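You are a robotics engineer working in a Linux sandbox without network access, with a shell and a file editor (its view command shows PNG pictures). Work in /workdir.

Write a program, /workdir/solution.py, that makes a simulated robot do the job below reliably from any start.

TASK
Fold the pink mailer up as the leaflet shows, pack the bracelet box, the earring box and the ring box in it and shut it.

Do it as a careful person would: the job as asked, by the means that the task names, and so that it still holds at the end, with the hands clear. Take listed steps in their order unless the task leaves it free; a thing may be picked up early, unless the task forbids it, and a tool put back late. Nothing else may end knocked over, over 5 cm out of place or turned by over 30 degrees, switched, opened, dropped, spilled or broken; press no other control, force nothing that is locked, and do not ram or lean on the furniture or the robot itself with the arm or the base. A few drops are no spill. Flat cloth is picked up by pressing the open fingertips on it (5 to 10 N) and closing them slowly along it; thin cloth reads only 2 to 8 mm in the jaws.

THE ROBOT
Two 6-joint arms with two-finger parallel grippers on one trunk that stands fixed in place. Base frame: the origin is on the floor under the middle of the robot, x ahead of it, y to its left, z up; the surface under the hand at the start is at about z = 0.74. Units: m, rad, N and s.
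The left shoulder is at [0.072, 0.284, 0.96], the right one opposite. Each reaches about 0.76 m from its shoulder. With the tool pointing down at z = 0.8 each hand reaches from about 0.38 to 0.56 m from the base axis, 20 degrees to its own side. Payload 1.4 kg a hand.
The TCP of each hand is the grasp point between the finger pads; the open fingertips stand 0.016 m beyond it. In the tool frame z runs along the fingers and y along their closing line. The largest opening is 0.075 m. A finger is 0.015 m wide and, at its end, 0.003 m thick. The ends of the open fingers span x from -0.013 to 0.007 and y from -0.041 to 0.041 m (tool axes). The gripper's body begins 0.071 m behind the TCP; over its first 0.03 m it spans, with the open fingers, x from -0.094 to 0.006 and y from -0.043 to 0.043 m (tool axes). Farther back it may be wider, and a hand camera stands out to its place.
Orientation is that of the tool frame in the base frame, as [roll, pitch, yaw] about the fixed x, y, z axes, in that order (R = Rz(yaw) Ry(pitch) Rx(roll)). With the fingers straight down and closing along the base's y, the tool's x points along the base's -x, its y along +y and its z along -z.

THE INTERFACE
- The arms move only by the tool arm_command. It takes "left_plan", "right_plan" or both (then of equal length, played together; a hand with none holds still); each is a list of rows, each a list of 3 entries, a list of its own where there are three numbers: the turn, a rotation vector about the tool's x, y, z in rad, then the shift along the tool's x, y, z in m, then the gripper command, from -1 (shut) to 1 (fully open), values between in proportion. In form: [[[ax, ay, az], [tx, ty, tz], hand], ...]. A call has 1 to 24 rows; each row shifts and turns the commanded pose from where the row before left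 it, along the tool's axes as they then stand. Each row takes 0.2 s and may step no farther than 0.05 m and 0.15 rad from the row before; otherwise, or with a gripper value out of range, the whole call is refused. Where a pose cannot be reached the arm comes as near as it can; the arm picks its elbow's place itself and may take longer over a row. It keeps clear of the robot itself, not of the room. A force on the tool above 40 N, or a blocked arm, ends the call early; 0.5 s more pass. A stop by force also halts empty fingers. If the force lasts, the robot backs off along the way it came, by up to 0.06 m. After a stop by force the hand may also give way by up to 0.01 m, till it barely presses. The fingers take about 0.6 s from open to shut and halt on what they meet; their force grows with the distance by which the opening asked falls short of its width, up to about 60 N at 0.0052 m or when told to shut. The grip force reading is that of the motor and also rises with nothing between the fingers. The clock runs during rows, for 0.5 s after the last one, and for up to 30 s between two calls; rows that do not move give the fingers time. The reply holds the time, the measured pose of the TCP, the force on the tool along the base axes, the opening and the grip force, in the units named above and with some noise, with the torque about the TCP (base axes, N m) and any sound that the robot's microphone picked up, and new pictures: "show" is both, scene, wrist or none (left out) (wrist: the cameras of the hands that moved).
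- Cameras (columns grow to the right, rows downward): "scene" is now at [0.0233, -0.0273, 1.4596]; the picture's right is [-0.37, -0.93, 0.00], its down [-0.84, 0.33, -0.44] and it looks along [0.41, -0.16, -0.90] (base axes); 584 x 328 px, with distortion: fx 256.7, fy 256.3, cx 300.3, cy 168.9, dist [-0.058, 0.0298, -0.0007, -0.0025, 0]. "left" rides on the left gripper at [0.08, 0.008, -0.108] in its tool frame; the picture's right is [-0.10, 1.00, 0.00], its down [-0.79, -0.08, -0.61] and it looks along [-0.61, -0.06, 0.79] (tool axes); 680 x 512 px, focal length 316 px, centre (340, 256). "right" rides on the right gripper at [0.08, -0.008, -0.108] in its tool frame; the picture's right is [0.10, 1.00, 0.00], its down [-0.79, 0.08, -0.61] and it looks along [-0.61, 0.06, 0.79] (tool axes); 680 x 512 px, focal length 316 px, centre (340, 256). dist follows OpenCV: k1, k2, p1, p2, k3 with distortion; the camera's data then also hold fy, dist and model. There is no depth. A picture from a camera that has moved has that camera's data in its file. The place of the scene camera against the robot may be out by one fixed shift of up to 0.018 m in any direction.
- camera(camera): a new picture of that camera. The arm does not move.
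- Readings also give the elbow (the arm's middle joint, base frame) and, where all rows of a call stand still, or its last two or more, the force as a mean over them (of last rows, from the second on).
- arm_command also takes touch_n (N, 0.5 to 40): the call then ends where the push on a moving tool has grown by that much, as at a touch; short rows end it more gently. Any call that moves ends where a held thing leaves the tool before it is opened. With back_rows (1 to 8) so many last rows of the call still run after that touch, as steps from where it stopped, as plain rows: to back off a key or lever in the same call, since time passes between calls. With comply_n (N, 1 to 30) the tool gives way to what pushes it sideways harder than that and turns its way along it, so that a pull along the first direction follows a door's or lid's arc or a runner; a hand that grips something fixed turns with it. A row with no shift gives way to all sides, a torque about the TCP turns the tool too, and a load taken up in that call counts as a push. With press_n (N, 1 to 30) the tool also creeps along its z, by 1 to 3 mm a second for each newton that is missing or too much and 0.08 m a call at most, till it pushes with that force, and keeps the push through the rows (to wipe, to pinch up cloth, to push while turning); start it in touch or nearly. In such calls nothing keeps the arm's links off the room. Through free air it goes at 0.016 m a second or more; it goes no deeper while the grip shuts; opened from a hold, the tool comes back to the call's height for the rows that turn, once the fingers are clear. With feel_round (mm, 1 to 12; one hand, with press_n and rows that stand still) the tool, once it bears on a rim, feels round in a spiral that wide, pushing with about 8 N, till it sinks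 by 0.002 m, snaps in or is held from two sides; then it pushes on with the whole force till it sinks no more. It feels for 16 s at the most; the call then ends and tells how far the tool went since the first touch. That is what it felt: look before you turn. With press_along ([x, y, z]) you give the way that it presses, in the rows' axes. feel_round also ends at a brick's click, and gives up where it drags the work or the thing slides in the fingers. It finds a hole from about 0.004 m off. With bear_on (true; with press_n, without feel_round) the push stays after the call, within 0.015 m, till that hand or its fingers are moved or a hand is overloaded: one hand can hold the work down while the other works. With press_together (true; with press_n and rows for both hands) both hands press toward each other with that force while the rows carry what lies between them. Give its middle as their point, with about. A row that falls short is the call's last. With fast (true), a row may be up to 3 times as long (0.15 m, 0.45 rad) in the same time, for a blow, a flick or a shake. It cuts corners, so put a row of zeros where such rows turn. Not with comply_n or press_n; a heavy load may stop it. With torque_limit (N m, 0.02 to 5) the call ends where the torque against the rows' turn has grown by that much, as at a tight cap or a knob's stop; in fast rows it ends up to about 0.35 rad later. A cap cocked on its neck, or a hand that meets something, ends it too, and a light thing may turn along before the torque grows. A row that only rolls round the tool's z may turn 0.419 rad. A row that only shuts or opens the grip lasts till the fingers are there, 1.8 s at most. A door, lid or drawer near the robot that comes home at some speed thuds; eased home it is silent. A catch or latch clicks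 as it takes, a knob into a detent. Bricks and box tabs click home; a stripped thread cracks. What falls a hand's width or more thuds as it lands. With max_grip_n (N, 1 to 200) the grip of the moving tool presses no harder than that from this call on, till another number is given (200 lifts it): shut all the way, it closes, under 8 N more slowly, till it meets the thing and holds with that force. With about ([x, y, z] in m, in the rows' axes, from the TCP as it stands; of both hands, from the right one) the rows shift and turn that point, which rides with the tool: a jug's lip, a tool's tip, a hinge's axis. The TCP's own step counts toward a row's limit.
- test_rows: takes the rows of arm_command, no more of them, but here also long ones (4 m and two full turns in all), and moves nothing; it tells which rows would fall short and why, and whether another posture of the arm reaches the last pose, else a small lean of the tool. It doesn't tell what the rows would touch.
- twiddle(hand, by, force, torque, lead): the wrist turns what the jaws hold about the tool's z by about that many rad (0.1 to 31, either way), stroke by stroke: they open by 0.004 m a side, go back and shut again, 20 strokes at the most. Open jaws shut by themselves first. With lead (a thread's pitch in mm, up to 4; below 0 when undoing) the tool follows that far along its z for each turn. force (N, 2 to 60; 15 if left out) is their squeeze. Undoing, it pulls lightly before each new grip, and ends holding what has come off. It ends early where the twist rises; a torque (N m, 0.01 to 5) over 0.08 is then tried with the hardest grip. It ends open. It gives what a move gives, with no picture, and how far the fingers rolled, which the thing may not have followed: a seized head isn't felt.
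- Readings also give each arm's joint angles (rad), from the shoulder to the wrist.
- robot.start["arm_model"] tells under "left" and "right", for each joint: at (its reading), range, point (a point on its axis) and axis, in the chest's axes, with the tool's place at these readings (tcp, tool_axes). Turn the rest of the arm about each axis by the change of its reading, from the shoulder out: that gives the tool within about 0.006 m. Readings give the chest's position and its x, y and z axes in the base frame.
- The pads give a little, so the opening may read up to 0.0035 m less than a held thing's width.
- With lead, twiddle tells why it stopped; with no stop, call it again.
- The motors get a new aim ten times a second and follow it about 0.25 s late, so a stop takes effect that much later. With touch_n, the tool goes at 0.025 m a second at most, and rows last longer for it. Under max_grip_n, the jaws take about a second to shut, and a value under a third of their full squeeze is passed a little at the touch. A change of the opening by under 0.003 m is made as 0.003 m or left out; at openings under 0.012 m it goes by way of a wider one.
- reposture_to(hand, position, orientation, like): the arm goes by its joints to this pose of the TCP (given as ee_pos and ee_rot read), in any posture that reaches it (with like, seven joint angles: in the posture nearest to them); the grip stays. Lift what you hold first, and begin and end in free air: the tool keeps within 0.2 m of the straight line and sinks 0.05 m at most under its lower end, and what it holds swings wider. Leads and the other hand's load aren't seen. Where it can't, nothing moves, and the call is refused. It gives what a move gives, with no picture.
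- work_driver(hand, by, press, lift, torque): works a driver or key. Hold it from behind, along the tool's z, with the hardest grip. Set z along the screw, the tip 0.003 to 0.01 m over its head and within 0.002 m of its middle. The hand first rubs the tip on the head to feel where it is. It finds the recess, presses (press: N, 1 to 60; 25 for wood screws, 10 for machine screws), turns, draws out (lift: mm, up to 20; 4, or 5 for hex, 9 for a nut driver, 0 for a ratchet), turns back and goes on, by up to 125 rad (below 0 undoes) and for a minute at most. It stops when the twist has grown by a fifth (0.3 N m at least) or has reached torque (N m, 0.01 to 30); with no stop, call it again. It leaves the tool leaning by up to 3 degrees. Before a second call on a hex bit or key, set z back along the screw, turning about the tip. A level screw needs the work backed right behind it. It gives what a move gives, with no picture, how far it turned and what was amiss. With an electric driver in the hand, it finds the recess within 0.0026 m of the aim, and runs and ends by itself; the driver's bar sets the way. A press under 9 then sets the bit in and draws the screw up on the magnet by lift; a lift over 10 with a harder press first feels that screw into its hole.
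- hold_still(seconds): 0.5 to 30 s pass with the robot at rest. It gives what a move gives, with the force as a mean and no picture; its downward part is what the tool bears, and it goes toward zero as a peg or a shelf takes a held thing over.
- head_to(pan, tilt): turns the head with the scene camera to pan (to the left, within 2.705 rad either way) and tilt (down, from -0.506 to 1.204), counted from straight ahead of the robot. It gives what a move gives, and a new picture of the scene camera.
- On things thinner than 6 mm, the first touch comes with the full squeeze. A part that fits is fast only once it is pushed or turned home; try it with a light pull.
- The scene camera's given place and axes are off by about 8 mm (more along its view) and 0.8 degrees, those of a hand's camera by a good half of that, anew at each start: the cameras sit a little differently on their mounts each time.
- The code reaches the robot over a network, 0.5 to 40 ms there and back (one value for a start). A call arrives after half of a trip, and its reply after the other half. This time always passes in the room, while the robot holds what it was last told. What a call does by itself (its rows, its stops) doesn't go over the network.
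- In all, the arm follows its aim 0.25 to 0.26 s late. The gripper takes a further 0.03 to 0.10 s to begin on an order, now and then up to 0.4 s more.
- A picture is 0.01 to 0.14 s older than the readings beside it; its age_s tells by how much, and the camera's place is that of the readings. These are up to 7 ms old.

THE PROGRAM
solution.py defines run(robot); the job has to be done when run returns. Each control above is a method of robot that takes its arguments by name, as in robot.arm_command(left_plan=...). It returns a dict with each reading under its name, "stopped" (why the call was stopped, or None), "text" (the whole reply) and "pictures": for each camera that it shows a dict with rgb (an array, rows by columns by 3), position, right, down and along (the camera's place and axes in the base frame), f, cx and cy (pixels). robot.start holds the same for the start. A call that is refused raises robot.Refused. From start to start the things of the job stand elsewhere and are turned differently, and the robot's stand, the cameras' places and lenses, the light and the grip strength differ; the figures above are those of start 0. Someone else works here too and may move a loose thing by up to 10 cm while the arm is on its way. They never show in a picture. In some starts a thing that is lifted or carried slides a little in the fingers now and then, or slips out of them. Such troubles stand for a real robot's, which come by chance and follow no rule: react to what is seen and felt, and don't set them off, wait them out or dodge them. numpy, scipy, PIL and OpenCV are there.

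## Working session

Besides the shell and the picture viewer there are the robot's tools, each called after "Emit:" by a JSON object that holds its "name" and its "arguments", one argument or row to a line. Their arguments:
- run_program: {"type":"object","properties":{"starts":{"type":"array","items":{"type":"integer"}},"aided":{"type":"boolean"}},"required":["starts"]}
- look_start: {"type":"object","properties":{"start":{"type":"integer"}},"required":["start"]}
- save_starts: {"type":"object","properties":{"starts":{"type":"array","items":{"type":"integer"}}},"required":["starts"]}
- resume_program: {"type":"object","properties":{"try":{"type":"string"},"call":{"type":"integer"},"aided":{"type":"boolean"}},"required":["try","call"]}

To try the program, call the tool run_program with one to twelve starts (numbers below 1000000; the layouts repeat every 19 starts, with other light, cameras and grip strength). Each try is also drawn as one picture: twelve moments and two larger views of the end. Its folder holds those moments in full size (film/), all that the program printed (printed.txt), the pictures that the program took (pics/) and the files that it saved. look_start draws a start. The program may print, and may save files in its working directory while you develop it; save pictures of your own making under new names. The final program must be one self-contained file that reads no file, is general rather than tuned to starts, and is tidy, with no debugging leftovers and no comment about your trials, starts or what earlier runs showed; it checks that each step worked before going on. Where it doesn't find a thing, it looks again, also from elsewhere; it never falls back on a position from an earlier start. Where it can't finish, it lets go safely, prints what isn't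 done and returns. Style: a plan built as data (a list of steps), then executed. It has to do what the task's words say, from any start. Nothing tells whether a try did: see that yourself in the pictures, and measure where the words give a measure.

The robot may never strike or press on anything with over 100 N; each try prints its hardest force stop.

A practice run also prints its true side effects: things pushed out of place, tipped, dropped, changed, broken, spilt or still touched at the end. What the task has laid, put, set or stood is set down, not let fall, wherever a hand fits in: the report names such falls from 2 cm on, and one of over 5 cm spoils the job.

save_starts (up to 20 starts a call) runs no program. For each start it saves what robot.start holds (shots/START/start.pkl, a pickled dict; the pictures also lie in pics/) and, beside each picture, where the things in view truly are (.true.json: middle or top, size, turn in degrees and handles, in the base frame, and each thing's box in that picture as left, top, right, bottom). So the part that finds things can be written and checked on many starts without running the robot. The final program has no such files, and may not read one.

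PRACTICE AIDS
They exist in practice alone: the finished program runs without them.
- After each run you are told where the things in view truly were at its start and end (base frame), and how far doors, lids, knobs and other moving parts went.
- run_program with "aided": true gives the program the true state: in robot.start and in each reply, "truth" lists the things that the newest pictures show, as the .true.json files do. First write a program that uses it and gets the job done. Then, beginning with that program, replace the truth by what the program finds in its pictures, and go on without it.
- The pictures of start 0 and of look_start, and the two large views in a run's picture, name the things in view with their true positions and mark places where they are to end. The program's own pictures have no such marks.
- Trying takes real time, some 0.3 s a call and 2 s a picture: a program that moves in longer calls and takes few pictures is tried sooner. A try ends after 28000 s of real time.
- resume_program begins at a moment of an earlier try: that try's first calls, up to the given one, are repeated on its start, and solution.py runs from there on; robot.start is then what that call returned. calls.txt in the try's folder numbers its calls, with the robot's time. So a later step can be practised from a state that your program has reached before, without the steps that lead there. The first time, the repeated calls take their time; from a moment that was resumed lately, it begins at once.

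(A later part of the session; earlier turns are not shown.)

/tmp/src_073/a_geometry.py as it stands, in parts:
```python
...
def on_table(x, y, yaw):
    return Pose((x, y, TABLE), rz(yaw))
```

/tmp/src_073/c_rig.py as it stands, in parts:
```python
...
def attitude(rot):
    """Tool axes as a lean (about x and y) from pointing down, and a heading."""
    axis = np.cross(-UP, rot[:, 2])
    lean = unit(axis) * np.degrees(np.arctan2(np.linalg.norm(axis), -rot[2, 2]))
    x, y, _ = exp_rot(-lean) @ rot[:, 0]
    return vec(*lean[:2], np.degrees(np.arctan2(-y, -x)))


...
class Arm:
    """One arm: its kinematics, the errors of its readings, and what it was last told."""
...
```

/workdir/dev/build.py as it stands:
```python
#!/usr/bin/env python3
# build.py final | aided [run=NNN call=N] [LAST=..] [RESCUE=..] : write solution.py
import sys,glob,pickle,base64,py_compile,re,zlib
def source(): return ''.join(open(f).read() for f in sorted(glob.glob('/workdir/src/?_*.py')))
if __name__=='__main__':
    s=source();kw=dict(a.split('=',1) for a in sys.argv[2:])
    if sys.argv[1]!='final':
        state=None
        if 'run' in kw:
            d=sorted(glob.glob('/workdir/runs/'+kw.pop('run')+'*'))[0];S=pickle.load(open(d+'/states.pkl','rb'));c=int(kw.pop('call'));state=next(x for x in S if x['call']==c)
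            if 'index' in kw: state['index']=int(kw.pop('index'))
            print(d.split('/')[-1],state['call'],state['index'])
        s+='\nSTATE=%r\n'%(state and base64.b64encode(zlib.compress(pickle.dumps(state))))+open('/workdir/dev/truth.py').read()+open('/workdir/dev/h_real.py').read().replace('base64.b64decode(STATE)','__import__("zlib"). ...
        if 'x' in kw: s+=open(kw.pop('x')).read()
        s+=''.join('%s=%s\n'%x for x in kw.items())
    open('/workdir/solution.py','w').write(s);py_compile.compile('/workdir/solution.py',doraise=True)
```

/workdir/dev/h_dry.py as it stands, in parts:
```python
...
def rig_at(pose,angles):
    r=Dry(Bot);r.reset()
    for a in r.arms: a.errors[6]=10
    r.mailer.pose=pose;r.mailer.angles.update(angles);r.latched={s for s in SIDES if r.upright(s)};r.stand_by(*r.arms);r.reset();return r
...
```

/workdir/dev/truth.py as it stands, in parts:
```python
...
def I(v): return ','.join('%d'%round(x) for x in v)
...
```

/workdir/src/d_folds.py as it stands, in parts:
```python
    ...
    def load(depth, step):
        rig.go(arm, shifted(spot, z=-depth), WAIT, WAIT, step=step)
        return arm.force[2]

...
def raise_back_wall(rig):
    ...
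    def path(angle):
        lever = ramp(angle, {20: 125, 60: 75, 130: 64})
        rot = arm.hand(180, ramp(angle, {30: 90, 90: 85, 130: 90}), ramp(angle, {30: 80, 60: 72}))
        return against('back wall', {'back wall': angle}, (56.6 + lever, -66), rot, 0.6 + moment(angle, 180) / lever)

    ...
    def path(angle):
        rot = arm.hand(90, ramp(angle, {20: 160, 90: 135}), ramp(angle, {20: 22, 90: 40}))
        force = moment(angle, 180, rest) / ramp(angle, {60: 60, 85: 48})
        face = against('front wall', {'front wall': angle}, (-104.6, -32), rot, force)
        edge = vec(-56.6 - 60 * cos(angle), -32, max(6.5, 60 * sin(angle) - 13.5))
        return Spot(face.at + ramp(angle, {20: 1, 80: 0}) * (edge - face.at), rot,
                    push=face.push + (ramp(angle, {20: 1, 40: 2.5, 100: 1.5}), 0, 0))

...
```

```bash
cd /workdir; grep -n "\[11\]" runs/073_start34/dev.txt | head -2; grep -n -A22 "\[11\] roll" runs/073_start34/dev.txt | head -26 | cut -c1-230; sed -n 1,200p dev/sim.py | head -150
```

```text
295: 659s #244 [11] roll the left side wall over and latch it (try 0)
316: 707s #262 [11] slide the mailer into place (try 0)
295: 659s #244 [11] roll the left side wall over and latch it (try 0)
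296-    245 670s pinned  r(-11,-38,4) F(5,2,8) w0.0 g39   :: 411,-16,7 Lfe=85 Ri=88 Rt=92 f=88
297-    246 672s pinned  r(-11,-38,4) F(3,-1,12) w0.0 g39   :: 411,-16,7 Lfe=85 Ri=88 Rt=92 f=88
298-    247 675s roll_side  l(-7,203,3) F(0,2,-2) w0.0 g36   :: 411,-16,7 Lfe=85 Ri=88 Rt=92 f=88
299-    248 681s roll_side  l(-2,110,85) F(-4,2,1) w63.6 g0   :: 411,-16,7 Li=32 Lo=82 Lt=8 Ri=88 Rt=92 f=88
300-    249 683s roll_side  l(6,82,64) F(0,1,4) w66.5 g0   :: 411,-16,7 Lbe=90 Li=44 Lo=90 Lt=38 Ri=88 Rt=92 f=88
301-    250 687s roll_over  l(20,82,33) F(-2,2,2) w34.6 g1   :: 412,-16,7 Li=49 Lo=89 Lt=98 Ri=88 Rt=92 f=88
302-    251 689s roll_over  l(26,83,28) F(-10,6,14) w20.2 g50   :: 413,-16,6 Lbe=90 Li=67 Lo=89 Lt=95 Ri=88 Rt=92 f=88
303-    252 690s latch  l(28,83,28) F(-14,8,23) w20.0 g50   :: 415,-17,5 Lbe=90 Li=71 Lo=90 Lt=91 Ri=88 Rt=92 f=88
304-    253 691s latch  l(33,81,30) F(-4,2,9) w17.2 g16  stopped in row 5 (left hand): the force on the tool passed its limit at 43 N (the readings are from after the  :: 420,-19,5 Li=85 Lo=89 Lt=82 Ri=88 Rt=92 f=88
305-   TROUBLE stopped in row 5 (left hand): the force on the tool passed its limit at 43 N (the readings are from after the stop); the commanded pose is now the measured one
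306-    254 694s let_go  l(-28,89,73) F(3,-2,-3) w31.0 g0   :: 404,-16,17 Li=49 Lo=61 Lt=63 Ri=88 Rt=92 f=88
307-    255 695s let_go repo l(-28,89,73) F(0,-1,0) w31.0 g0   :: 404,-16,17 Li=50 Lo=61 Lt=63 Ri=88 Rt=92 f=88
308-    256 697s let_go  r(-15,-68,72) F(3,2,-2) w0.0 g39   :: 404,-16,17 Li=50 Lo=61 Lt=63 Ri=88 Rt=92 f=88
309-    257 698s let_go repo r(-15,-69,72) F(1,1,0) w0.0 g38   :: 404,-16,17 Li=50 Lo=61 Lt=63 Ri=88 Rt=92 f=88
310-    258 700s let_go  l(-80,90,125) F(1,-1,-2) w45.0 g0   :: 404,-16,17 Lfe=86 Li=42 Lt=52 Ri=88 Rt=92 f=88
311-    259 701s let_go repo l(-80,90,125) F(0,-1,-1) w45.0 g0   :: 404,-16,17 Lfe=86 Li=42 Lt=52 Ri=88 Rt=92 f=88
312-    260 703s let_go  r(-18,-98,142) F(-2,1,-3) w0.0 g38   :: 404,-16,17 Lfe=86 Li=42 Lo=50 Lt=52 Ri=88 Rt=92
313-    261 703s let_go repo r(-17,-98,142) F(1,0,-1) w0.0 g39   :: 404,-16,17 Lfe=86 Li=42 Lo=50 Lt=52 Ri=88 Rt=92
314-    262 707s survey  l(-11,216,149) F(-6,0,-1) w0.0 g31 r(-10,-215,151) F(0,0,1) w0.0 g38 s+r+l  :: 404,-16,17 Lfe=86 Li=42 Lo=50 Lt=52 Ri=88 Rt=92
315-   survey 6s #262 M 404,-16,17 err [-1.   0.7  0.1] Lbe=85 Lfe=86 Li=42-3 Lo=50 Lt=52-5 Rfe=90 Ri=88+12 Rw=18 Ro=90 Rt=92-12 | b=86 f=89 lid=-13 OFF
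316- 707s #262 [11] slide the mailer into place (try 0)
317-    263 719s slide_by_wall  r(-13,-90,40) F(-1,0,0) w9.0 g32   :: 404,-16,17 Lt=52 Ri=89 Rt=92
--
322: 725s #266 [11] roll the left side wall over and latch it (try 1)
323-    267 730s pinned  r(-9,-39,4) F(-2,-2,11) w0.0 g38   :: 401,0,0 Ri=89 Rt=90
# my own rough model of the robot and the blank, for planning
import mujoco,pickle,numpy as np,cv2
from scipy.spatial import ConvexHull
from scipy.spatial.transform import Rotation as Rot
import core; from core import *
exec(open('/workdir/dev/panels.py').read())
S=lambda a:' '.join('%.6g'%v for v in np.ravel(a))
def box(x0,x1,y0,y1,z0,z1): return np.array([(x,y,z) for x in(x0,x1) for y in(y0,y1) for z in(z0,z1)],float)
def rod(a,b,r):
    d=unit(b-a);u=unit(np.cross(d,(.3,.5,.8)));v=np.cross(d,u);t=np.linspace(0,2*np.pi,10)[:-1]
    ring=r*(np.outer(np.cos(t),u)+np.outer(np.sin(t),v));return np.r_[a+ring,b+ring]
def sl(z,x0,x1,t): return [(x,y,z) for x in(x0,x1) for y in(0,t)]
FING=[np.array(sl(16,-6,6,3)+sl(4,-13,6.5,5),float),np.array(sl(4,-13,6.5,5)+sl(-25,-41,7,12),float),np.array(sl(-25,-41,7,12)+sl(-45,-74,7,22)+sl(-62,-94,7,22),float)]
STIFF={'front wall':20,'back wall':20,'lid':18,'tuck flap':10,'ear':6.0,'wing':6.5,'wall top':19}
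PARTS=('body','motor','cam','wrist','wrist2','p1','m1','p2','m2')
class Refused(Exception): pass
class Sim:
    Refused=Refused
    def __init__(s,mailer=(380,0,0),rest={},muf=.8,muc=.5,err=0,seed=0,latched=(),neg=-170,boxes=(),upper={},top=14.5,hard=.03,gsm=6e-7):
        STIFF['wall top']=top;s.hard=hard
        st=pickle.load(open('/workdir/shots/13/start.pkl','rb'));s.start=st;s.nbox=len(boxes);s.rng=np.random.default_rng(seed);s.err=err
        core.Arm.SAG=np.zeros(6);s.arms={k:Arm(k,st) for k in('left','right')};meshes=[];s.shapes={}
        def geom(name,v,fr,col,ct=1,ca=1,mass=0,pr=0):
            meshes.append(f'<mesh name="{name}" vertex="{S(v/1e3)}"/>');s.shapes[name]=(v,ConvexHull(v).simplices,col)
            return f'<geom name="{name}" type="mesh" mesh="{name}" friction="{fr} .002 0" contype="{ct}" conaffinity="{ca}" mass="{mass}" priority="{pr}"/>'
        W='';act='';eq=''
        for k,a in s.arms.items():
            K=k[0].upper();ct,ca=(2,5) if k=='left' else (4,3);P=a.points;T=a.tool;col=(200,160,120) if k=='left' else (120,180,120)
            G=lambda n,v,fr=.6:geom(K+n,v,fr,col,ct,ca,pr=2)
            cen=np.r_[(P[:4]+P[1:5])/2,[P[5],T@(-40,0,-100)]]
            for j in range(6):
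                W+=f'<body name="{K}{j}" gravcomp="1"><inertial pos="{S(cen[j]/1e3)}" mass="{max(.2,a.MASSES[j])}" diaginertia=".002 .002 .002"/><joint name="{K}{j}" pos="{S(P[j]/1e3)}" axis="{S(a.axes[j])}" armature="{.03 if j<3 else .004}" damping="{(6,12,6,.9,.8,.4)[j]}" frictionloss="{(.3,.8,.35,.06,.05,.04)[j]}" solimpfriction=".99 .999 .001" solreffriction=".004 1"/>'
                act+=f'<position joint="{K}{j}" kp="{(100,250,100,20,17,10)[j]}"/>'
                if j==1: W+=G('upper',rod(P[1],P[2],38))
                if j==2: W+=G('fore',rod(P[2]+(P[3]-P[2])*.1,P[3],35))
                if j==3: W+=G('wrist',rod(P[3]-a.axes[3]*35,P[3]+a.axes[3]*35,32))+G('wrist2',rod(P[4]-a.axes[4]*10,P[4]+a.axes[4]*70,30))
            W+=G('body',T@box(-94,6,-47,47,-85,-62))+G('motor',T@rod(vec(-44,0,-85),vec(-44,0,-195),28))+G('cam',T@(box(-21,21,-21,21,-21,21)@ry(-37).T+(88,8*a.sign,-118)))+G('bar',T@rod(vec(-20,0,-140),vec(80,0,-140),7))
            for n,g in(('p',1),('m',-1)):
                W+=f'<body name="{K}{n}" gravcomp="1"><inertial pos="{S(T@(0,0,-40)/1e3)}" mass=".1" diaginertia="1e-4 1e-4 1e-4"/><joint name="{K}{n}" type="slide" axis="{S(T.rot[:,1]*g)}" range="0 .0375" armature=".5" damping="60" solreflimit=".004 1"/>'
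                W+=''.join(G(n+str(i),T@(f*(1,g,1)),muf) for i,f in enumerate(FING))+'</body>'
            act+=f'<position joint="{K}p" kp="40000" forcerange="-120 120"/>';eq+=f'<joint joint1="{K}p" joint2="{K}m" solref=".003 1" solimp=".99 .999 .001"/>'
            W+='</body>'*6
        def panel(n):
            par,c,u,o=PANELS[n];v=np.array([(x,y,z) for x,y in o for z in(0,3)]);area=ConvexHull(o).volume
            if n.endswith('ear'): v[:,0]=np.sign(v[:,0])*np.maximum(abs(v[:,0]),60.2)
            k=next((v_ for k_,v_ in STIFF.items() if n.endswith(k_)),12.3)*.0573
            j='<freejoint/>' if not par else f'<joint name="{n}" pos="{S(c/1e3)}" axis="{S(np.cross(u,UP))}" stiffness="{k}" damping="{k*.012}" frictionloss="{k*.01}" solimpfriction=".9999 .9999 .001" solreffriction=".004 1" armature="5e-5" range="{np.radians(neg)} 3" solreflimit=".004 1"/>'
            return f'<body name="{n}">'+j+geom(n,v,muc,(190,150,240),mass=area*gsm*(1.5 if not par else 1))+''.join(panel(m) for m in PANELS if PANELS[m][0]==n)+'</body>'
        W+=panel('base')+geom('table',box(180,900,-600,600,700,740),.65,(150,200,220),pr=1)
        for i,(sz,at) in enumerate(boxes): W+=f'<body name="box{i}" pos="{S(np.array(at[:3])/1e3)}" euler="0 0 {np.radians(at[3])}"><freejoint/>'+geom('box%d'%i,box(*np.outer(sz,(-.5,.5)).ravel()),.5,(200,200,0),mass=.03)+'</body>'
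        ex=""+"".join(f'<exclude body1="base" body2="{d} inner wall"/>' for d in('left','right'))
        s.m=m=mujoco.MjModel.from_xml_string(f'<mujoco><compiler angle="radian"/><option timestep=".001" integrator="implicitfast" cone="elliptic" impratio="10"/><default><geom solref=".003 1" solimp=".97 .995 .001"/></default><asset>{"".join(meshes)}</asset><worldbody>{W}</worldbody><contact>{ex}</contact><equality>{eq}</equality><actuator>{act}</actuator></mujoco>')
        s.d=d=mujoco.MjData(m);s.d2=mujoco.MjData(m);s.names=[n for n in PANELS if n!='base'];s.hq=np.array([m.joint(n).qposadr[0] for n in s.names]);s.bq=m.jnt_qposadr[m.body('base').jntadr[0]]
        M=on_table(*mailer);d.qpos[s.bq:s.bq+7]=np.r_[M.at/1e3,Rot.from_matrix(M.rot).as_quat(scalar_first=True)]
        r0=np.array([rest.get(n,0) for n in s.names],float);d.qpos[s.hq]=np.radians(r0);s.hj=np.array([m.joint(n).id for n in s.names]);s.hd=m.jnt_dofadr[s.hj];s.k0=m.jnt_stiffness[s.hj].copy();s.c=np.where(r0>75,.65,.55);s.set=np.array([upper.get(n,r) for n,r in zip(s.names,r0)],float)/s.c;s.worn=abs(s.set);s.latched=set(latched);s.cmd={};s.shots=[];s.touch={};s.peak=np.zeros(len(s.hq));s.off={}
        for i,(k,a) in enumerate(s.arms.items()):
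            q=a.solve(Pose((250,a.sign*380,976),DOWN),a.joints)[0];s.cmd[k]=[a.chain(q)[0],q,75.];s.off[k]=s.rng.normal(size=6)*err*vec(.12,.1,.12,.15,.15,.3)
            d.qpos[8*i:8*i+8]=np.r_[np.radians(q-a.zero+s.off[k]),.0375,.0375];d.ctrl[7*i:7*i+7]=d.qpos[8*i:8*i+7]
        s.run(300);s.start=dict(st,**s.reply(),local=s);s.start['pictures']=st['pictures'];s.touch={}
    def run(s,n,goal=None):
        m,d=s.m,s.d
        if goal is not None: d.ctrl[6::7]=np.where(goal[6::7]>d.qpos[6:16:8],np.maximum(d.ctrl[6::7],d.qpos[6:16:8]),d.ctrl[6::7])
        c0=d.ctrl.copy();f=np.zeros(6)
        for i in range(0,n,10):
            if goal is not None:
                c=c0+(goal-c0)*(i+10)/n;c[6::7]=d.ctrl[6::7]+np.clip(goal[6::7]-d.ctrl[6::7],-.0007,.0007);d.ctrl[:]=c
            q=d.qpos[s.hq];y=.216;s.peak=np.maximum(s.peak,np.degrees(q))
            qd=np.degrees(q);s.set=np.where(qd-10.5>s.set,qd-10.5,np.where(qd+10.5<s.c*s.set*.5,(qd+10.5)/np.where(qd>-10.5,s.c*.5,1),s.set));s.worn=np.maximum(s.worn,abs(s.set));s.c=np.minimum(.65,s.c+.00012*((s.set>3)&(qd>s.set+5)))
            band=.6+.059*s.worn;kk=s.k0*(10.5+s.hard*s.worn)/(10.5+(1-s.c)*s.worn+2*band-1.2)
            m.qpos_spring[s.hq]=np.radians(s.c*s.set-np.sign(s.set)*(band-.6));m.jnt_stiffness[s.hj]=kk;m.dof_frictionloss[s.hd]=kk*np.radians(band)
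            for side in('left','right'):
                ix=[s.names.index(side+n) for n in(' outer wall',' wall top',' inner wall')]
                if side not in s.latched and q[ix[1]]+q[ix[2]]+q[ix[0]]>4.67 and q[ix[1]]>1.4: s.latched.add(side);s.heard='heard: click, click'
                if side in s.latched:
                    m.qpos_spring[s.hq[ix]]=np.radians([89.6,84,95.5])
                    for j in ix: m.joint(s.names[j]).stiffness=6;m.joint(s.names[j]).damping=.1
            mujoco.mj_step(m,d,10)
            if i%50==0:
                for j in range(d.ncon):
                    a,b=sorted((m.geom(d.contact[j].geom1).name,m.geom(d.contact[j].geom2).name))
                    if a=='table' or b=='table' and a[0] not in 'LR' or a=='base' and b[:3]=='box': continue
                    mujoco.mj_contactForce(m,d,j,f)
                    if f[0]>.3: s.touch[a,b]=max(s.touch.get((a,b),0),f[0])
    def reply(s):
        d=s.d;o=dict(stopped=None,text='',pictures={},time_s=d.time,dry2=1)
        for i,(k,a) in enumerate(s.arms.items()):
            q=np.degrees(d.qpos[8*i:8*i+6])+a.zero-s.off[k];T,P,A=a.chain(q);J=np.r_[np.cross(A,(T.at-P)/1e3).T,A.T]
            o.update({k+'_ee_pos':T.at/1e3,k+'_ee_rot':Rot.from_matrix(T.rot).as_euler('xyz'),k+'_joint angles':np.insert(np.radians(q),2,0),k+'_width':2*d.qpos[8*i+6],k+'_wrist_force':-np.linalg.solve(J.T,d.actuator_force[7*i:7*i+6])[:3],k+'_torque':-np.linalg.solve(J.T,d.actuator_force[7*i:7*i+6])[3:],k+'_grip_force':-d.actuator_force[7*i+6]/2})
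        R=d.body('base').xmat.reshape(3,3)
        o['truth']=[dict(name='pink mailer',centre=d.body('base').xpos.copy(),yaw=np.degrees(np.arctan2(R[1,0],R[0,0]))-90,tilt=np.degrees(np.arccos(min(1,R[2,2]))))]+[dict(name='pink mailer '+n,now=np.degrees(d.qpos[j]),pivot=d.xanchor[s.m.joint(n).id].copy()) for n,j in zip(s.names,s.hq)]
        for i,n in zip(range(s.nbox),('bracelet box','earring box','ring box')):
            b=d.body('box%d'%i);R=b.xmat.reshape(3,3);o['truth'].append(dict(name=n,centre=b.xpos.copy(),yaw=np.degrees(np.arctan2(R[1,0],R[0,0])),tilt=np.degrees(np.arccos(min(1,R[2,2])))))
        return o
    def reposture_to(s,hand,position,orientation,like):
        T=Pose(1e3*np.array(position),Rot.from_euler('xyz',orientation).as_matrix());a=s.arms[hand];i=list(s.arms).index(hand);q=a.solve(T,s.cmd[hand][1])[0];s.cmd[hand][:2]=T,q
        goal=s.d.ctrl.copy();goal[7*i:7*i+6]=np.radians(q-a.zero+s.off[hand]);s.run(500,goal);return s.reply()
    bear={};heard=''
    def arm_command(s,show=None,max_grip_n=None,press_n=None,bear_on=False,**kw):
        s.bear={k:v for k,v in s.bear.items() if k+'_plan' not in kw}
        if press_n: s.bear.update({k:(press_n+2,s.cmd[k][0].rot@np.array(kw['press_along'])) for k in s.arms if k+'_plan' in kw})
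        o=s.rows(show,max_grip_n,**kw)
        if press_n and not bear_on: s.bear={k:v for k,v in s.bear.items() if k+'_plan' not in kw}
        return o
    def rows(s,show,max_grip_n,**kw):
        n=max(len(kw.get(k+'_plan',[])) for k in s.arms);text=''
        for r in range(n):
            goal=s.d.ctrl.copy();shut=False
            for i,(k,a) in enumerate(s.arms.items()):
                if k in s.bear:
                    s.cmd[k][0]=s.cmd[k][0].shifted(s.bear[k][1]*np.clip(.2*(s.bear[k][0]+s.reply()[k+'_wrist_force']@s.bear[k][1]),-4,4));s.cmd[k][1]=a.solve(*s.cmd[k][:2])[0];goal[7*i:7*i+6]=np.radians(s.cmd[k][1]-a.zero+s.off[k])
                if k+'_plan' in kw:
                    if max_grip_n and (s.cmd[k][2]>0 or 2*max_grip_n>-s.m.actuator_forcerange[7*i+6,0]): s.m.actuator_forcerange[7*i+6]=(-2*min(60,max_grip_n),120)
                    t,sh,g=kw[k+'_plan'][r];assert np.linalg.norm(t)<=.15 and np.linalg.norm(sh)<=.05
                    T=s.cmd[k][0]@Pose(1e3*np.array(sh),exp_rot(np.degrees(t)));q,e=a.solve(T,s.cmd[k][1]);w=(g+1)*37.5
                    shut|=w!=s.cmd[k][2] and np.linalg.norm(sh)<1e-5 and np.linalg.norm(t)<1e-4;s.cmd[k]=[T,q,w]
                    if e>2: text='out of reach'
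                    goal[7*i:7*i+7]=np.r_[np.radians(q-a.zero+s.off[k]),(w if w else -5)/2e3]
            s.run(700 if shut else 200,goal)
            s.d2.qpos[:]=s.d.qpos;s.d2.qpos[:6]=goal[:6];s.d2.qpos[8:14]=goal[7:13];mujoco.mj_kinematics(s.m,s.d2)
            for nm,(v,_,_) in s.shapes.items():
                if nm[0] in'LR' and nm[1:] not in('upper','fore'):
                    b=s.d2.body(s.m.geom(nm).bodyid[0]);w=v@b.xmat.reshape(3,3).T+b.xpos*1e3;cam=nm[1:] in('cam','bar');w=w[w[:,2]<(845 if cam else 890)]
                    if len(w) and w[:,0].min()<(156 if cam else 184): s.touch[nm,'KEEP']=max(s.touch.get((nm,'KEEP'),0),(156 if cam else 184)-w[:,0].min())
            near=min((1e3*mujoco.mj_geomDistance(s.m,s.d2,s.m.geom('L'+a).id,s.m.geom('R'+b).id,.03,None) or 30,a,b) for a in PARTS for b in PARTS)
            if near[0]<20: s.touch['L'+near[1],'R'+near[2]+'!']=max(s.touch.get(('L'+near[1],'R'+near[2]+'!'),0),20-near[0])
        s.run(400,goal);o=s.reply();o['text']=text+s.heard;s.heard=''
        if show: s.snap()
        return o
    def camera(s,camera): return s.reply()
    def hold_still(s,seconds): s.run(int(min(seconds,10)*1000));return s.reply()
    def head_to(s,**k): return s.reply()
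    def contacts(s):
        ab=lambda n:n if n[0] in 'LR' else ''.join(w[0] for w in n.split()) if ' ' in n else n
        t=' '.join('%s~%s:%.0f'%(ab(a),ab(b),f) for (a,b),f in sorted(s.touch.items()));s.touch={};return t
    def snap(s,tag=''):
        tri=[];d=s.d
        for n,(v,fs,col) in s.shapes.items():
            if n in('table','plate') or n[1:] in('upper','fore','wrist','wrist2'): continue
            b=d.body(s.m.geom(n).bodyid[0]);w=v@b.xmat.reshape(3,3).T+b.xpos*1e3;tri+=[(w[f],col) for f in fs]
        s.shots.append((tri,d.body('base').xpos*1e3))
    def picture(s,views=((200,30),),size=230,span=380,cols=6):
        ims=[];c=s.shots[0][1]+(0,0,70)
        for i,(tri,_) in enumerate(s.shots):
            col_=[]
            for az,el in views:
                e=rz(az)@ry(-el)@vec(1,0,0);r=unit(np.cross(UP,e));R=np.array([r,np.cross(r,e),e]);im=np.full((size,size,3),235,np.uint8);zb=np.full((size,size),-1e9)
                for w,col in tri:
                    p=(w-c)@R.T*size/span;p[:,:2]+=size/2;n=np.cross(p[1]-p[0],p[2]-p[0])
                    if abs(n[2])<1e-6: continue
                    mk=np.zeros((size,size),np.uint8);cv2.fillConvexPoly(mk,(p[:,:2]*16).astype(np.int32),1,shift=4);y,x=np.nonzero(mk)
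```

```bash
cd /workdir; sed -n 322,345p runs/073_start34/dev.txt | cut -c1-210; echo; sed -n 268,315p runs/073_start38/dev.txt | cut -c1-210
```

```text
 725s #266 [11] roll the left side wall over and latch it (try 1)
    267 730s pinned  r(-9,-39,4) F(-2,-2,11) w0.0 g38   :: 401,0,0 Ri=89 Rt=90
    268 733s pinned  r(-9,-39,3) F(1,-1,14) w0.0 g39   :: 401,0,0 Ri=89 Rt=90
    269 735s roll_side  l(5,148,73) F(0,2,2) w75.0 g0   :: 401,0,0 Ri=89 Rt=90
    270 738s roll_side  l(4,99,57) F(-2,7,8) w69.4 g3   :: 401,0,0 Li=31 Lo=35 Lt=90 Ri=89 Rt=90
    271 742s roll_over  l(20,88,31) F(-2,2,3) w37.7 g0   :: 402,-1,0 Lbe=92 Lfe=92 Li=71 Lo=9 Lt=92 Ri=89 Rt=90
    272 744s roll_over  l(27,88,28) F(-1,1,2) w2.2 g50   :: 402,-1,0 Lbe=89 Lfe=89 Li=76 Lo=4 Lt=91 Ri=89 Rt=90
   TROUBLE the left wall is not between the fingers
    273 746s let_go  l(-25,87,80) F(4,-2,-2) w16.1 g0   :: 402,-1,0 Lo=23 Ri=89 Rt=90
    274 747s let_go repo l(-25,87,80) F(1,-1,0) w16.1 g0   :: 402,-1,0 Lo=23 Ri=89 Rt=90
    275 749s let_go  r(-10,-69,70) F(5,4,-2) w0.0 g38   :: 402,0,0 Lo=23 Ri=89 Rt=90
    276 750s let_go repo r(-10,-70,70) F(-4,-1,1) w0.0 g38   :: 402,0,0 Lo=23 Ri=89 Rt=90
    277 752s let_go  l(-77,88,134) F(1,0,-4) w30.1 g0   :: 402,0,0 Ri=89 Rt=90
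    278 753s let_go repo l(-77,88,134) F(1,-1,-1) w30.1 g0   :: 402,0,0 Ri=89 Rt=90
    279 755s let_go  r(-14,-102,140) F(-4,0,-3) w0.0 g38   :: 402,0,0 Ri=89 Rt=90
    280 756s let_go repo r(-13,-102,140) F(0,0,0) w0.0 g38   :: 402,0,0 Ri=89 Rt=90
    281 760s survey  l(-10,215,150) F(-4,-1,0) w0.0 g37 r(-11,-216,150) F(-7,1,0) w0.0 g39 s+r+l  :: 402,0,0 Lo=23 Ri=89 Rt=90
   survey 6s #281 M 402,0,0 err [-1.2  0.7 -0.1] Lfe=86+6 Li=41+8 Lo=23 Lt=53-7 Rbe=90 Rfe=90 Ri=89+10 Rw=18 Ro=90 Rt=90-10 | Lbe=85 b=87 f=84 lid=-14 OFF
 760s #281 [11] roll the left side wall over and latch it (try 2)
    282 770s pinned  r(-11,-39,4) F(1,0,11) w0.0 g38   :: 402,0,0 Lfe=86 Li=41 Ri=89 Rt=90
    283 772s pinned  r(-11,-40,3) F(2,-1,13) w0.0 g38   :: 402,0,0 Lfe=86 Li=41 Ri=89 Rt=90
    284 775s roll_side  l(-2,171,63) F(0,1,3) w51.0 g0   :: 402,0,0 Lfe=86 Li=41 Lt=53 Ri=89 Rt=90
    285 779s roll_side  l(3,92,56) F(0,5,7) w69.5 g1   :: 402,0,0 Lfe=85 Li=40 Lt=88 Ri=89 Rt=90
    286 783s roll_over  l(20,89,30) F(-2,3,3) w37.2 g1   :: 402,0,0 Lbe=90 Li=73 Lo=7 Lt=90 Ri=89 Rt=90

    222 621s latch  r(31,-88,22) F(-2,-2,11) w8.6 g39  stopped in row 1 (right hand): the force on the tool passed its limit at 40 N (the readings are from after the :: 426,-10,6 Rbe=90 Ri=112 Ro=90 Rt=68 Rw=15
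   TROUBLE stopped in row 1 (right hand): the force on the tool passed its limit at 40 N (the readings are from after the stop); the commanded pose is now the measured one
    223 623s let_go  l(39,120,197) F(-4,0,-2) w0.0 g43   :: 426,-10,6 Rbe=90 Ri=112 Ro=90 Rt=68 Rw=15 b=82
    224 624s let_go repo l(39,119,198) F(-1,0,0) w0.0 g42   :: 426,-10,6 Rbe=90 Ri=112 Ro=90 Rt=68 Rw=15 b=82
    225 626s let_go  r(-36,-92,60) F(1,0,-3) w22.6 g1   :: 371,-29,-1 Rbe=89 Ri=104 Ro=89 Rt=59 Rw=15 b=82
    226 627s let_go repo r(-36,-92,60) F(0,1,0) w22.6 g2   :: 371,-29,-1 Rbe=89 Ri=104 Ro=89 Rt=59 Rw=15 b=82
    227 629s let_go  r(-88,-91,114) F(3,3,-1) w36.7 g0   :: 364,-14,-2 Ri=71 Ro=52 Rt=39 Rw=15 b=76
    228 630s let_go repo r(-88,-92,114) F(-1,-1,0) w36.7 g0   :: 364,-14,-2 Ri=71 Ro=52 Rt=39 Rw=15 b=76
    229 634s survey  l(-12,215,150) F(1,1,-2) w0.0 g43 r(-13,-215,150) F(-6,1,-1) w0.0 g46 s+r+l  :: 364,-14,-2 Ri=71 Ro=52 Rt=39 Rw=15
   survey 6s #229 M 364,-14,-2 err [ 0.4 -1.3  0.2] Lbe=84 Lfe=85 Li=18 Rbe=84 Ri=71-6 Rw=15 Ro=52 Rt=39+10 | Rfe=86 b=75 f=81 lid=-14 
 634s #229 [10] slide the mailer into place (try 0)
    230 645s pinned  r(-3,-42,57) F(-1,0,1) w0.0 g25  stopped in row 16 (right hand): the force on the tool passed its limit at 55 N (the readings are from after th :: 365,-17,-2 Rbe=90 Ri=71 Rt=33
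   TROUBLE stopped in row 16 (right hand): the force on the tool passed its limit at 55 N (the readings are from after the stop); the commanded pose is now the measured one
    231 647s let_go  l(7,246,220) F(0,0,-3) w0.0 g43   :: 365,-17,-2 Rbe=86 Ri=70 Rt=33
    232 648s let_go repo l(7,247,220) F(0,-1,0) w0.0 g43   :: 365,-17,-2 Rbe=86 Ri=70 Rt=33
    233 650s let_go  r(-4,-83,121) F(3,2,-3) w0.0 g0   :: 365,-17,-2 Rbe=86 Ri=70 Rt=33
    234 650s let_go repo r(-4,-83,121) F(1,1,1) w0.0 g0   :: 365,-17,-2 Rbe=86 Ri=70 Rt=33
    235 654s survey  l(-9,215,150) F(0,0,0) w0.0 g43 r(-10,-214,150) F(-5,1,0) w0.0 g0 s+r+l  :: 365,-17,-2 Rbe=86 Ri=70 Rt=33
   survey 1s #235 M 365,-17,-2 err [ 1.  -0.9  0.7] Lbe=84 Lfe=85 Li=18 Rbe=86 Rfe=86 Ri=70-4 Rw=16 Ro=52 Rt=33+15 | b=75 f=82 lid=-15 OFF
 654s #235 [10] slide the mailer into place (try 1)
    236 660s pinned  r(-3,-47,62) F(2,1,3) w0.0 g0  stopped in row 17 (right hand): the force on the tool passed its limit at 40 N (the readings are from after th :: 365,-17,-2 Rbe=153 Ri=76 Ro=79 Rt=36 b=90
   TROUBLE stopped in row 17 (right hand): the force on the tool passed its limit at 40 N (the readings are from after the stop); the commanded pose is now the measured one
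    237 662s let_go  l(-9,247,221) F(0,-1,-2) w0.0 g43   :: 365,-17,-2 Rbe=152 Ri=76 Ro=78 Rt=36 b=90
    238 663s let_go repo l(-9,247,221) F(-1,0,-1) w0.0 g44   :: 365,-17,-2 Rbe=152 Ri=76 Ro=78 Rt=36 b=90
    239 665s let_go  r(-4,-87,127) F(0,0,-3) w0.0 g0   :: 365,-17,-2 Rt=38
    240 666s let_go repo r(-4,-87,126) F(0,0,0) w0.0 g0   :: 365,-17,-2 Rt=38
    241 670s survey  l(-10,215,148) F(1,-1,-3) w0.0 g43 r(-10,-214,150) F(0,0,0) w0.0 g0 s+r+l  :: 365,-17,-2 Rt=38
   survey 1s #241 M 365,-17,-2 err [-0.  -0.8  0.4] Lbe=84 Lfe=85-3 Li=18 Rfe=86 Ri=70-7 Rw=16 Ro=52 Rt=38+10 | Rbe=85 b=75 f=83 lid=-12 OFF
 670s #241 [10] roll the right side wall over and latch it (try 1)
    242 675s pinned  l(-11,39,4) F(1,1,10) w0.0 g43   :: 365,-17,-2 Rt=38
    243 677s pinned  l(-11,40,3) F(1,1,13) w0.0 g43   :: 365,-17,-2 Rt=38
    244 680s roll_side  r(10,-115,74) F(0,0,2) w22.0 g0   :: 365,-17,-2 Ri=70 Rt=38
    245 681s roll_side  r(8,-108,62) F(-8,-11,23) w27.2 g1   :: 365,-17,-1 Ri=46 Ro=47 Rt=69
    246 683s pinned  l(-8,52,98) F(3,-2,-3) w0.0 g43   :: 368,-5,-2 Rbe=78 Ri=70 Ro=42
    247 684s pinned repo l(-8,51,97) F(0,0,0) w0.0 g43   :: 368,-5,-2 Rbe=78 Ri=70 Ro=42
    248 689s back_wall_upright  l(47,74,133) F(0,0,-1) w0.0 g43   :: 368,-5,-2 Rbe=78 Ri=70 Ro=42
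    249 690s back_wall_upright  l(47,75,74) F(-2,0,3) w0.0 g43   :: 368,-5,-2 Rbe=78 Ri=70 Ro=42
    250 692s back_wall_upright  l(26,74,53) F(3,4,9) w0.0 g43   :: 368,-5,-2 Ri=71 Ro=42 b=92
    251 694s back_wall_upright  l(25,74,52) F(0,5,15) w0.0 g43   :: 368,-5,-2 Ri=71 Ro=42 b=92
    252 698s roll_over  r(51,-74,64) F(-1,-4,16) w35.9 g0   :: 376,-7,4 Lw=-6 Rfe=107 Ri=74 b=92
    253 699s roll_over  r(61,-63,64) F(0,1,16) w0.0 g45   :: 376,-7,4 Lw=-6 Rfe=101 Ri=79 Ro=47 Rt=42 b=92
   TROUBLE the right wall is not between the fingers
    254 701s let_go  l(26,119,110) F(0,-1,-3) w0.0 g43   :: 379,-6,2 Rfe=102 Ri=81 Rt=41 b=92 lid=-16
    255 702s let_go repo l(26,119,110) F(1,0,0) w0.0 g43   :: 379,-6,2 Rfe=102 Ri=81 Rt=40 b=92 lid=-16
    256 704s let_go  r(1,-66,108) F(0,0,-4) w0.0 g46   :: 347,-14,-7 Ri=70 Ro=47 Rt=39
    257 705s let_go repo r(1,-66,107) F(0,0,0) w0.0 g46   :: 347,-14,-7 Ri=70 Ro=47 Rt=39
    258 707s let_go  l(26,164,168) F(4,0,-3) w0.0 g43   :: 347,-14,-7 Ri=70 Ro=47 Rt=39
    259 708s let_go repo l(26,164,168) F(1,0,0) w0.0 g43   :: 347,-14,-7 Ri=70 Ro=47 Rt=39
```

```bash
cd /workdir; tail -32 runs/073_start35/dev.txt | cut -c1-260; python3 - <<'E'
import pickle,numpy as np
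s=pickle.load(open('/workdir/shots/13/start.pkl','rb'));print(np.degrees(s['arm_model']['right']['range']).round(0),np.degrees(s['arm_model']['left']['range']).round(0))
E
grep -n -B3 -A3 "TROUBLE" runs/073_start28/dev.txt | cut -c1-220 | head -60
```

```text
    94 245s pinned  l(-17,20,6) F(-4,5,18) w0.0 g42   :: 315,-32,-11 
    95 248s pinned  l(-17,20,6) F(-4,5,17) w0.0 g42   :: 315,-32,-11 
    96 250s lift_by_wing  r(184,-140,22) F(-2,0,3) w35.1 g0   :: 315,-32,-11 
    97 252s lift_by_wing  r(184,-109,20) F(4,-1,0) w35.1 g0   :: 315,-32,-11 
    98 254s lift_by_wing  r(185,-109,20) F(0,-1,-1) w2.3 g34   :: 316,-32,-11 Rw=35
    99 259s lift_by_wing  r(164,-110,73) F(-4,-2,4) w2.3 g34   :: 318,-34,-11 Rw=37 b=24
    100 261s lift_by_wing  r(163,-154,87) F(5,-2,-3) w30.4 g0   :: 318,-34,-11 b=23
    101 262s pinned  l(-26,32,97) F(1,0,-4) w0.0 g42   :: 318,-34,-11 b=23
    102 263s pinned repo l(-26,32,97) F(0,-1,0) w0.0 g42   :: 318,-34,-11 b=23
    103 268s survey  l(-10,216,150) F(-4,0,-1) w0.0 g42 r(-10,-206,136) F(0,-1,-3) w0.0 g39 s+r+l  :: 318,-34,-11 
   survey 2s #103 M 318,-34,-11 err [-1.8 -0.2  0.1] Li=15 Ri=19 Rw=22 | b=24 f=17 
 268s #103 [4] raise the back wall (try 0)
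    104 274s pinned  l(-16,20,6) F(-4,5,20) w0.0 g42   :: 318,-34,-11 
    105 276s pinned  l(-16,20,6) F(-4,3,15) w0.0 g42   :: 318,-35,-11 
    106 279s raise_back_wall  r(197,-105,120) F(0,-1,4) w0.0 g38  right hand out of reach, approached as far as the arm can: row 10 (row 10: joint 5 at its end (1 is at the sho :: 318,-35,-11 
   TROUBLE a hand fell short of its way
    107 281s let_go  l(-40,46,74) F(2,-3,-2) w0.0 g42   :: 320,-36,-11 
    108 282s let_go repo l(-41,47,74) F(-1,2,0) w0.0 g42   :: 320,-36,-11 
    109 284s let_go  r(198,-172,127) F(5,-4,-2) w0.0 g38   :: 320,-36,-11 
    110 284s let_go repo r(198,-172,127) F(-3,2,2) w0.0 g38   :: 320,-36,-11 
    111 287s let_go  l(-68,75,139) F(1,-2,-2) w0.0 g42   :: 320,-36,-11 
    112 287s let_go repo l(-67,75,139) F(-2,1,-2) w0.0 g42   :: 320,-36,-11 
    113 289s let_go  r(197,-236,139) F(-5,6,2) w0.0 g39   :: 320,-36,-11 
    114 290s let_go repo r(197,-235,139) F(-1,1,1) w0.0 g39   :: 320,-36,-11 
    115 292s survey  l(-10,201,130) F(-3,1,-1) w0.0 g42 r(25,-206,135) F(2,-2,-2) w0.0 g39 s+r+l right hand out of reach, approached as far as the arm can: row 6 (row 6: the arm would meet the robot's body;  :: 320,-36,-11 
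   SURVEY FAILED a hand fell short of its way
STOPPED a hand fell short of its way
    116 294s let_go  l(-37,228,197) F(3,1,2) w0.0 g41   :: 320,-36,-11 
    117 295s let_go repo l(-37,228,196) F(1,0,0) w0.0 g42   :: 320,-36,-11 
    118 296s let_go  r(25,-208,134) F(1,3,1) w0.0 g39  right hand out of reach, approached as far as the arm can: row 3 (row 3: the arm would meet the robot's body;  :: 320,-36,-11 
    119 297s let_go  r(25,-208,134) F(0,2,1) w0.0 g38  right hand out of reach, approached as far as the arm can: row 3 (row 3: the arm would meet the robot's body;  :: 320,-36,-11 
end 297s
[[-148.  173.]
 [ -88.  118.]
 [   0.    0.]
 [   2.  175.]
 [ -88.   88.]
 [   2.  178.]
 [-118.  118.]] [[-148.  173.]
 [ -88.  118.]
 [   0.    0.]
 [   2.  175.]
 [ -88.   88.]
 [   2.  178.]
 [-118.  118.]]
110-    86 208s pinned  l(-1,53,4) F(0,1,14) w0.0 g34   :: 348,17,32 
111-    87 210s slide_by_flap  r(48,-223,21) F(-25,-3,13) w28.5 g0   :: 348,17,32 
112-    88 211s slide_by_flap  r(60,-233,9) F(4,1,-5) w30.0 g0  stopped in row 2 (right hand): the force on the tool passed its limit at 40 N (the readings are from after the :: 348,17,32 
113:   TROUBLE stopped in row 2 (right hand): the force on the tool passed its limit at 40 N (the readings are from after the stop); the commanded pose is now the measured one
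114-    89 213s let_go  l(-3,83,75) F(3,-3,-1) w0.0 g34   :: 348,17,32 
115-    90 214s let_go repo l(-3,83,75) F(0,0,0) w0.0 g34   :: 348,17,32 
116-    91 216s let_go  r(30,-269,77) F(-9,1,3) w44.0 g0   :: 348,17,32 
--
125-    98 234s pinned  l(-1,52,5) F(0,1,12) w0.0 g35   :: 348,17,32 
126-    99 236s pinned  l(-1,52,5) F(0,0,10) w0.0 g34   :: 348,17,32 
127-    100 239s slide_by_flap  r(48,-225,21) F(-3,0,0) w30.0 g0  stopped in row 8 (right hand): the force on the tool passed its limit at 40 N (the readings are from after the :: 348,17,32 
128:   TROUBLE stopped in row 8 (right hand): the force on the tool passed its limit at 40 N (the readings are from after the stop); the commanded pose is now the measured one
129-    101 241s let_go  l(-3,82,75) F(3,-3,-2) w0.0 g35   :: 348,17,32 
130-    102 242s let_go repo l(-3,82,75) F(0,0,0) w0.0 g34   :: 348,17,32 
131-    103 245s let_go  r(32,-276,70) F(8,0,-4) w44.0 g0   :: 348,17,32 
```

```bash
cd /workdir/dev; cat > /tmp/bk.py <<'E'
import sys;sys.path.insert(0,'/workdir/dev');sys.argv=['x']
import h_dry as H,pickle,glob,numpy as np
from h_dry import *
errs=[pickle.load(open(f,'rb'))[2]['arms'][1]['errors'] for f in sorted(glob.glob('/workdir/runs/073_*/states.pkl'))]
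print(np.round(np.array(errs)[:,:9],1))
E
python3 /tmp/bk.py; ./h_dry.py -1 "[(318,-34,-11),(327,-30,-11),(305,-30,-11),(350,-30,-11),(327,-70,-11),(327,10,-11),(327,-30,-22),(327,-30,0),(305,-70,-22),(305,10,-22),(305,-70,0),(350,-70,-22),(350,10,0)]" "back bcrease crease"
```

```text
[[-0.9 -0.5  0.   0.6 -0.1 -1.1  9.3  0.7 -0.5]
 [ 1.1 -0.7 -0.3  1.4  4.2 -0.  17.9  2.6 -2.7]
 [-0.1 -0.5 -0.2  0.8  0.9 -2.7 11.1  3.1 -1.7]
 [-0.  -0.5 -0.   1.1 -0.2 -2.5  9.4  1.  -1.4]
 [ 0.4 -0.5 -0.3 -0.8  2.   3.  10.3  2.6 -0.3]
 [-0.6 -0.6 -0.4 -3.5  0.5  0.4 10.4 -0.4  0.5]
 [-0.2 -0.9 -0.2 -4.6  1.2 -1.  -0.4 -0.9 -0.6]
 [-0.3 -0.3 -0.4  2.6 -0.2 -2.8 12.6  1.4 -2.7]
 [-0.3 -0.3 -0.4 -3.4  1.1  1.4 -2.5 -0.1  1.8]
 [-0.2 -0.4 -0.2  1.7  0.3 -1.2 10.   2.1 -1.9]
 [ 0.2 -0.4 -0.2 -3.3 -1.2 -5.1  4.7  1.2  0.9]
 [ 0.3 -0.5 -0.2  0.8  0.1  0.6 13.  -0.2 -1.6]]
                        back       bcrease        crease
   318,-34,-11      11r4  11 w94        7r2  11 w135      11r2   7 w135
   327,-30,-11      11r4  14 w95        9r2  14 w135      13r2  16 w135
   305,-30,-11      11r4  -2 w94        4r2  -2 w135      10r2  -6 w135
   350,-30,-11      12r4  33 w96       15r2  33 w136      16r2  39 w136
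   327,-70,-11       9r4  14 w83       10r2  14 w131      14r2  16 w131
    327,10,-11      16r4  14 w101      10r3  14 w140      14r2  16 w140
   327,-30,-22       8r3  -5 w100  g4   0r2  19 w139       7r2  24 w139
     327,-30,0       8r4  13 w81       21r2  13 w131      22r2  12 w131
   305,-70,-22      11r4 -27 w93  g19   0r2   1 w133       6r2   2 w133
    305,10,-22  g6   0r3 -23 w103 g11   0r2   1 w144       7r2   2 w144
     305,-70,0       6r3 -10 w61       17r2 -10 w126      20r2 -10 w126
   350,-70,-22      12r4  19 w96        3r2  37 w136       9r2  46 w136
      350,10,0      10r4  33 w94       23r3  33 w137      26r2  35 w137
```

```bash
cd /workdir/dev; cat > /tmp/bk.py <<'E'
import sys;sys.path.insert(0,'/workdir/dev');sys.argv=['x']
import h_dry as H,pickle,glob,numpy as np
from h_dry import *
L=pickle.load(open('/workdir/runs/073_start35/log.pkl','rb'))
for l in L:
    if l['n'] in(103,106): print(np.degrees(l['right_joint angles']).round(0),[t for t in l['text'].split('\n') if 'reach' in t])
e=pickle.load(open('/workdir/runs/073_start35/states.pkl','rb'))[2]['arms'][1]['errors']
r=rig_at(on_table(318,-34,-11),{**A2,'back wall':24});r.right.errors=e
S=Arm.solve
def solve(a,g,j):
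    q,gap=S(a,g,j)
    if a.side=='right': print(I(q),'%.1f'%gap,end=' | ')
    return q,gap
Arm.solve=solve
raise_back_wall(r)
E
python3 /tmp/bk.py; for s in 28 34 38 40 41 43 48 49 50 52 56; do python3 - <<E
import pickle,numpy as np
L=pickle.load(open('/workdir/runs/073_start$s/log.pkl','rb'))
print($s,[np.degrees(l['right_joint angles'])[4:6].round(0).tolist() for l in L if l['by']=='raise_back_wall'][:5])
E
done
```

```text
[-21. -10.   0. 148.  35.  38. -16.] []
[ -8.  50.   0. 102. -12.   3.  21.] ['right hand out of reach, approached as far as the arm can: row 10 (row 10: joint 5 at its end (1 is at the shoulder); short by 0.022 m and 0.07 rad)']
-10,2,129,48,59,4 0.0 | -11,9,127,43,54,2 0.0 | -12,17,123,40,49,1 0.0 | -13,25,119,38,45,-1 0.0 | -14,33,113,36,40,-2 0.0 | -14,41,107,36,35,-3 0.0 | -14,49,99,37,30,-4 0.0 | -14,57,90,38,25,-5 0.0 | -12,58,93,30,21,1 0.0 | -9,58,96,18,17,10 0.0 | -6,59,100,0,14,23 0.0 | -3,62,104,-26,12,42 0.0 | -3,58,108,-27,12,43 0.0 | -2,55,112,-28,12,43 0.0 | -2,52,115,-22,14,38 0.0 | -1,49,117,-17,16,35 0.0 | -1,46,120,-14,17,33 0.0 | 0,44,122,-12,19,31 0.0 | 0,43,124,-11,19,31 0.0 | 1,42,125,-11,19,31 0.0 | 1,41,127,-11,19,31 0.0 | 1,40,129,-11,18,30 0.0 | 2,39,132,-16,19,32 0.0 | 2,38,136,-22,19,35 0.0 | 2,38,139,-28,20,37 0.0 | 3,38,142,-34,21,39 0.0 | 3,39,145,-40,21,41 0.0 | 4,40,147,-46,22,42 0.0 | 3,39,145,-40,21,41 0.0 | 3,38,142,-33,21,39 0.0 | 2,38,135,-20,19,34 0.0 | 1,40,128,-11,18,30 0.0 | 1,42,124,-11,19,31 0.0 | -4,43,121,4,17,18 0.0 | -8,44,116,20,17,5 0.0 | -12,47,111,35,18,-8 0.0 | -16,50,106,49,19,-20 0.0 | 28 [[-13.0, 12.0], [-36.0, 21.0], [-36.0, 21.0], [-1.0, 19.0], [55.0, 20.0]]
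34 [[-30.0, 8.0], [-49.0, 18.0], [-49.0, 18.0], [-12.0, 15.0], [50.0, 14.0]]
38 [[-1.0, 11.0], [-25.0, 20.0], [-25.0, 20.0], [8.0, 19.0], [62.0, 21.0]]
40 [[-13.0, 11.0], [-35.0, 21.0], [-35.0, 21.0], [1.0, 17.0], [54.0, 17.0]]
41 [[-4.0, 12.0], [-24.0, 21.0], [-24.0, 21.0], [9.0, 19.0], [62.0, 19.0]]
43 [[19.0, 10.0], [-8.0, 18.0], [-8.0, 18.0], [25.0, 17.0], [75.0, 20.0]]
48 [[-6.0, 12.0], [-30.0, 20.0], [-30.0, 21.0], [3.0, 19.0], [58.0, 21.0]]
49 [[-14.0, 13.0], [-36.0, 23.0], [-36.0, 23.0], [-3.0, 19.0], [51.0, 17.0]]
50 [[-4.0, 12.0], [-25.0, 20.0], [-25.0, 20.0], [7.0, 19.0], [61.0, 20.0]]
52 [[3.0, 12.0], [-19.0, 21.0], [-19.0, 21.0], [15.0, 19.0], [67.0, 21.0]]
56 [[-14.0, 12.0], [-36.0, 22.0], [-36.0, 22.0], [-0.0, 19.0], [54.0, 19.0]]
```

```bash
cd /workdir/dev; cat > /tmp/bk.py <<'E'
import sys;sys.path.insert(0,'/workdir/dev');sys.argv=['x']
import h_dry as H,pickle,glob,numpy as np
from h_dry import *
L=pickle.load(open('/workdir/runs/073_start35/log.pkl','rb'))
for l in L:
    if 95<l['n']<107: print(l['n'],l['by'],np.degrees(l['right_joint angles']).round(0),np.round(l['right_ee_pos'],3),attitude(Rotation.from_euler('xyz',l['right_ee_rot']).as_matrix()).round(0))
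print(L[102]['text'])
for s in pickle.load(open('/workdir/runs/073_start35/states.pkl','rb'))[-3:]:
    a=s['arms'][1];print(s['call'],a['told'][1].round(0),attitude(a['told'][2]).round(0),a['read'][1].round(0),attitude(a['read'][2]).round(0),a['joints'].round(0),a['aim'] and a['aim'][1][1])
E
python3 /tmp/bk.py; grep -n "^10[0-4]\b" /workdir/runs/073_start35/calls.txt | cut -c1-600
```

```text
96 lift_by_wing [-8. 54.  0. 92. 29. 35.  7.] [ 0.5 -0.2  0.8] [ 54. -11. -13.]
97 lift_by_wing [-4. 54.  0. 94. 23. 35. 14.] [ 0.5 -0.2  0.8] [ 54. -11. -13.]
98 lift_by_wing [-4. 54.  0. 93. 23. 35. 14.] [ 0.5 -0.2  0.8] [ 54. -10. -12.]
99 lift_by_wing [ -3.  30.   0. 125. -12.  40.  14.] [ 0.4 -0.2  0.8] [ 51. -29.   2.]
100 lift_by_wing [-10.  28.   0. 123.   1.  36.   4.] [ 0.4 -0.2  0.8] [ 52. -29.   1.]
101 pinned [-10.  28.   0. 123.   1.  36.   4.] [ 0.4 -0.2  0.8] [ 52. -29.   1.]
102 pinned [-10.  28.   0. 123.   1.  36.   4.] [ 0.4 -0.2  0.8] [ 52. -29.   1.]
103 survey [-21. -10.   0. 148.  35.  38. -16.] [ 0.3 -0.2  0.9] [ 47. -24.  -2.]
104 pinned [-21. -10.   0. 148.  35.  38. -16.] [ 0.3 -0.2  0.9] [ 47. -24.  -2.]
105 pinned [-21. -10.   0. 148.  35.  38. -16.] [ 0.3 -0.2  0.9] [ 47. -24.  -2.]
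106 raise_back_wall [ -8.  50.   0. 102. -12.   3.  21.] [ 0.5 -0.2  0.9] [ 87. -16.   9.]
time_s: 267.7
left_ee_pos: [0.345, 0.1869, 0.9089]
left_ee_rot: [-2.679, 0.014, 2.96]
left_wrist_force: [-4.1, 0.3, -0.7]
left_torque: [0.03, -0.04, -0.03]
left_width: 0.0
left_grip_force: 41.8
left_joint angles: [0.14, 0.323, 0.0, 1.803, 1.023, 1.108, -0.047]
left_elbow: [0.1629, 0.286, 1.2099]
right_ee_pos: [0.2592, -0.2451, 0.8913]
right_ee_rot: [2.275, 0.351, 2.948]
right_wrist_force: [0.4, -1.0, -2.6]
right_torque: [0.04, -0.05, 0.01]
right_width: 0.0
right_grip_force: 38.7
right_joint angles: [-0.374, -0.183, 0.0, 2.576, 0.614, 0.66, -0.278]
right_elbow: [0.0339, -0.2901, 1.2201]
left joints allow a turn about the tool's z of: [2.094, -2.094]
right joints allow a turn about the tool's z of: [0.0, -1.92]
chest position: [0.0001, 0.0, 0.9598]
chest axes: [[1.0, 0.0, 0.0], [0.0, 1.0, 0.0], [0.0, 0.0, 1.0]]
head pan, tilt: [-0.002, 1.108]
93 [ 262. -245.  908.] [ 25.  -6. -13.] [ 262. -246.  909.] [ 26.  -6. -13.] [ -7.  -6. 131.  52.  64.   7.] [ 267.7 -246.1  904.5]
103 [ 263. -248.  908.] [ 25.  -6. -13.] [ 259. -245.  891.] [ 47. -24.  -2.] [-21. -10. 148.  35.  38. -16.] [ 269.  -249.   904.5]
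119 [ 295. -261.  881.] [ 77. -28.  -1.] [ 295. -261.  881.] [ 77. -28.  -1.] [-30.  35. 125.  71.  13. -71.] None
100:100 260.8 s arm_command
101:101 262.3 s arm_command
102:102 263.1 s reposture_to
103:103 267.7 s arm_command
104:104 273.9 s arm_command
```

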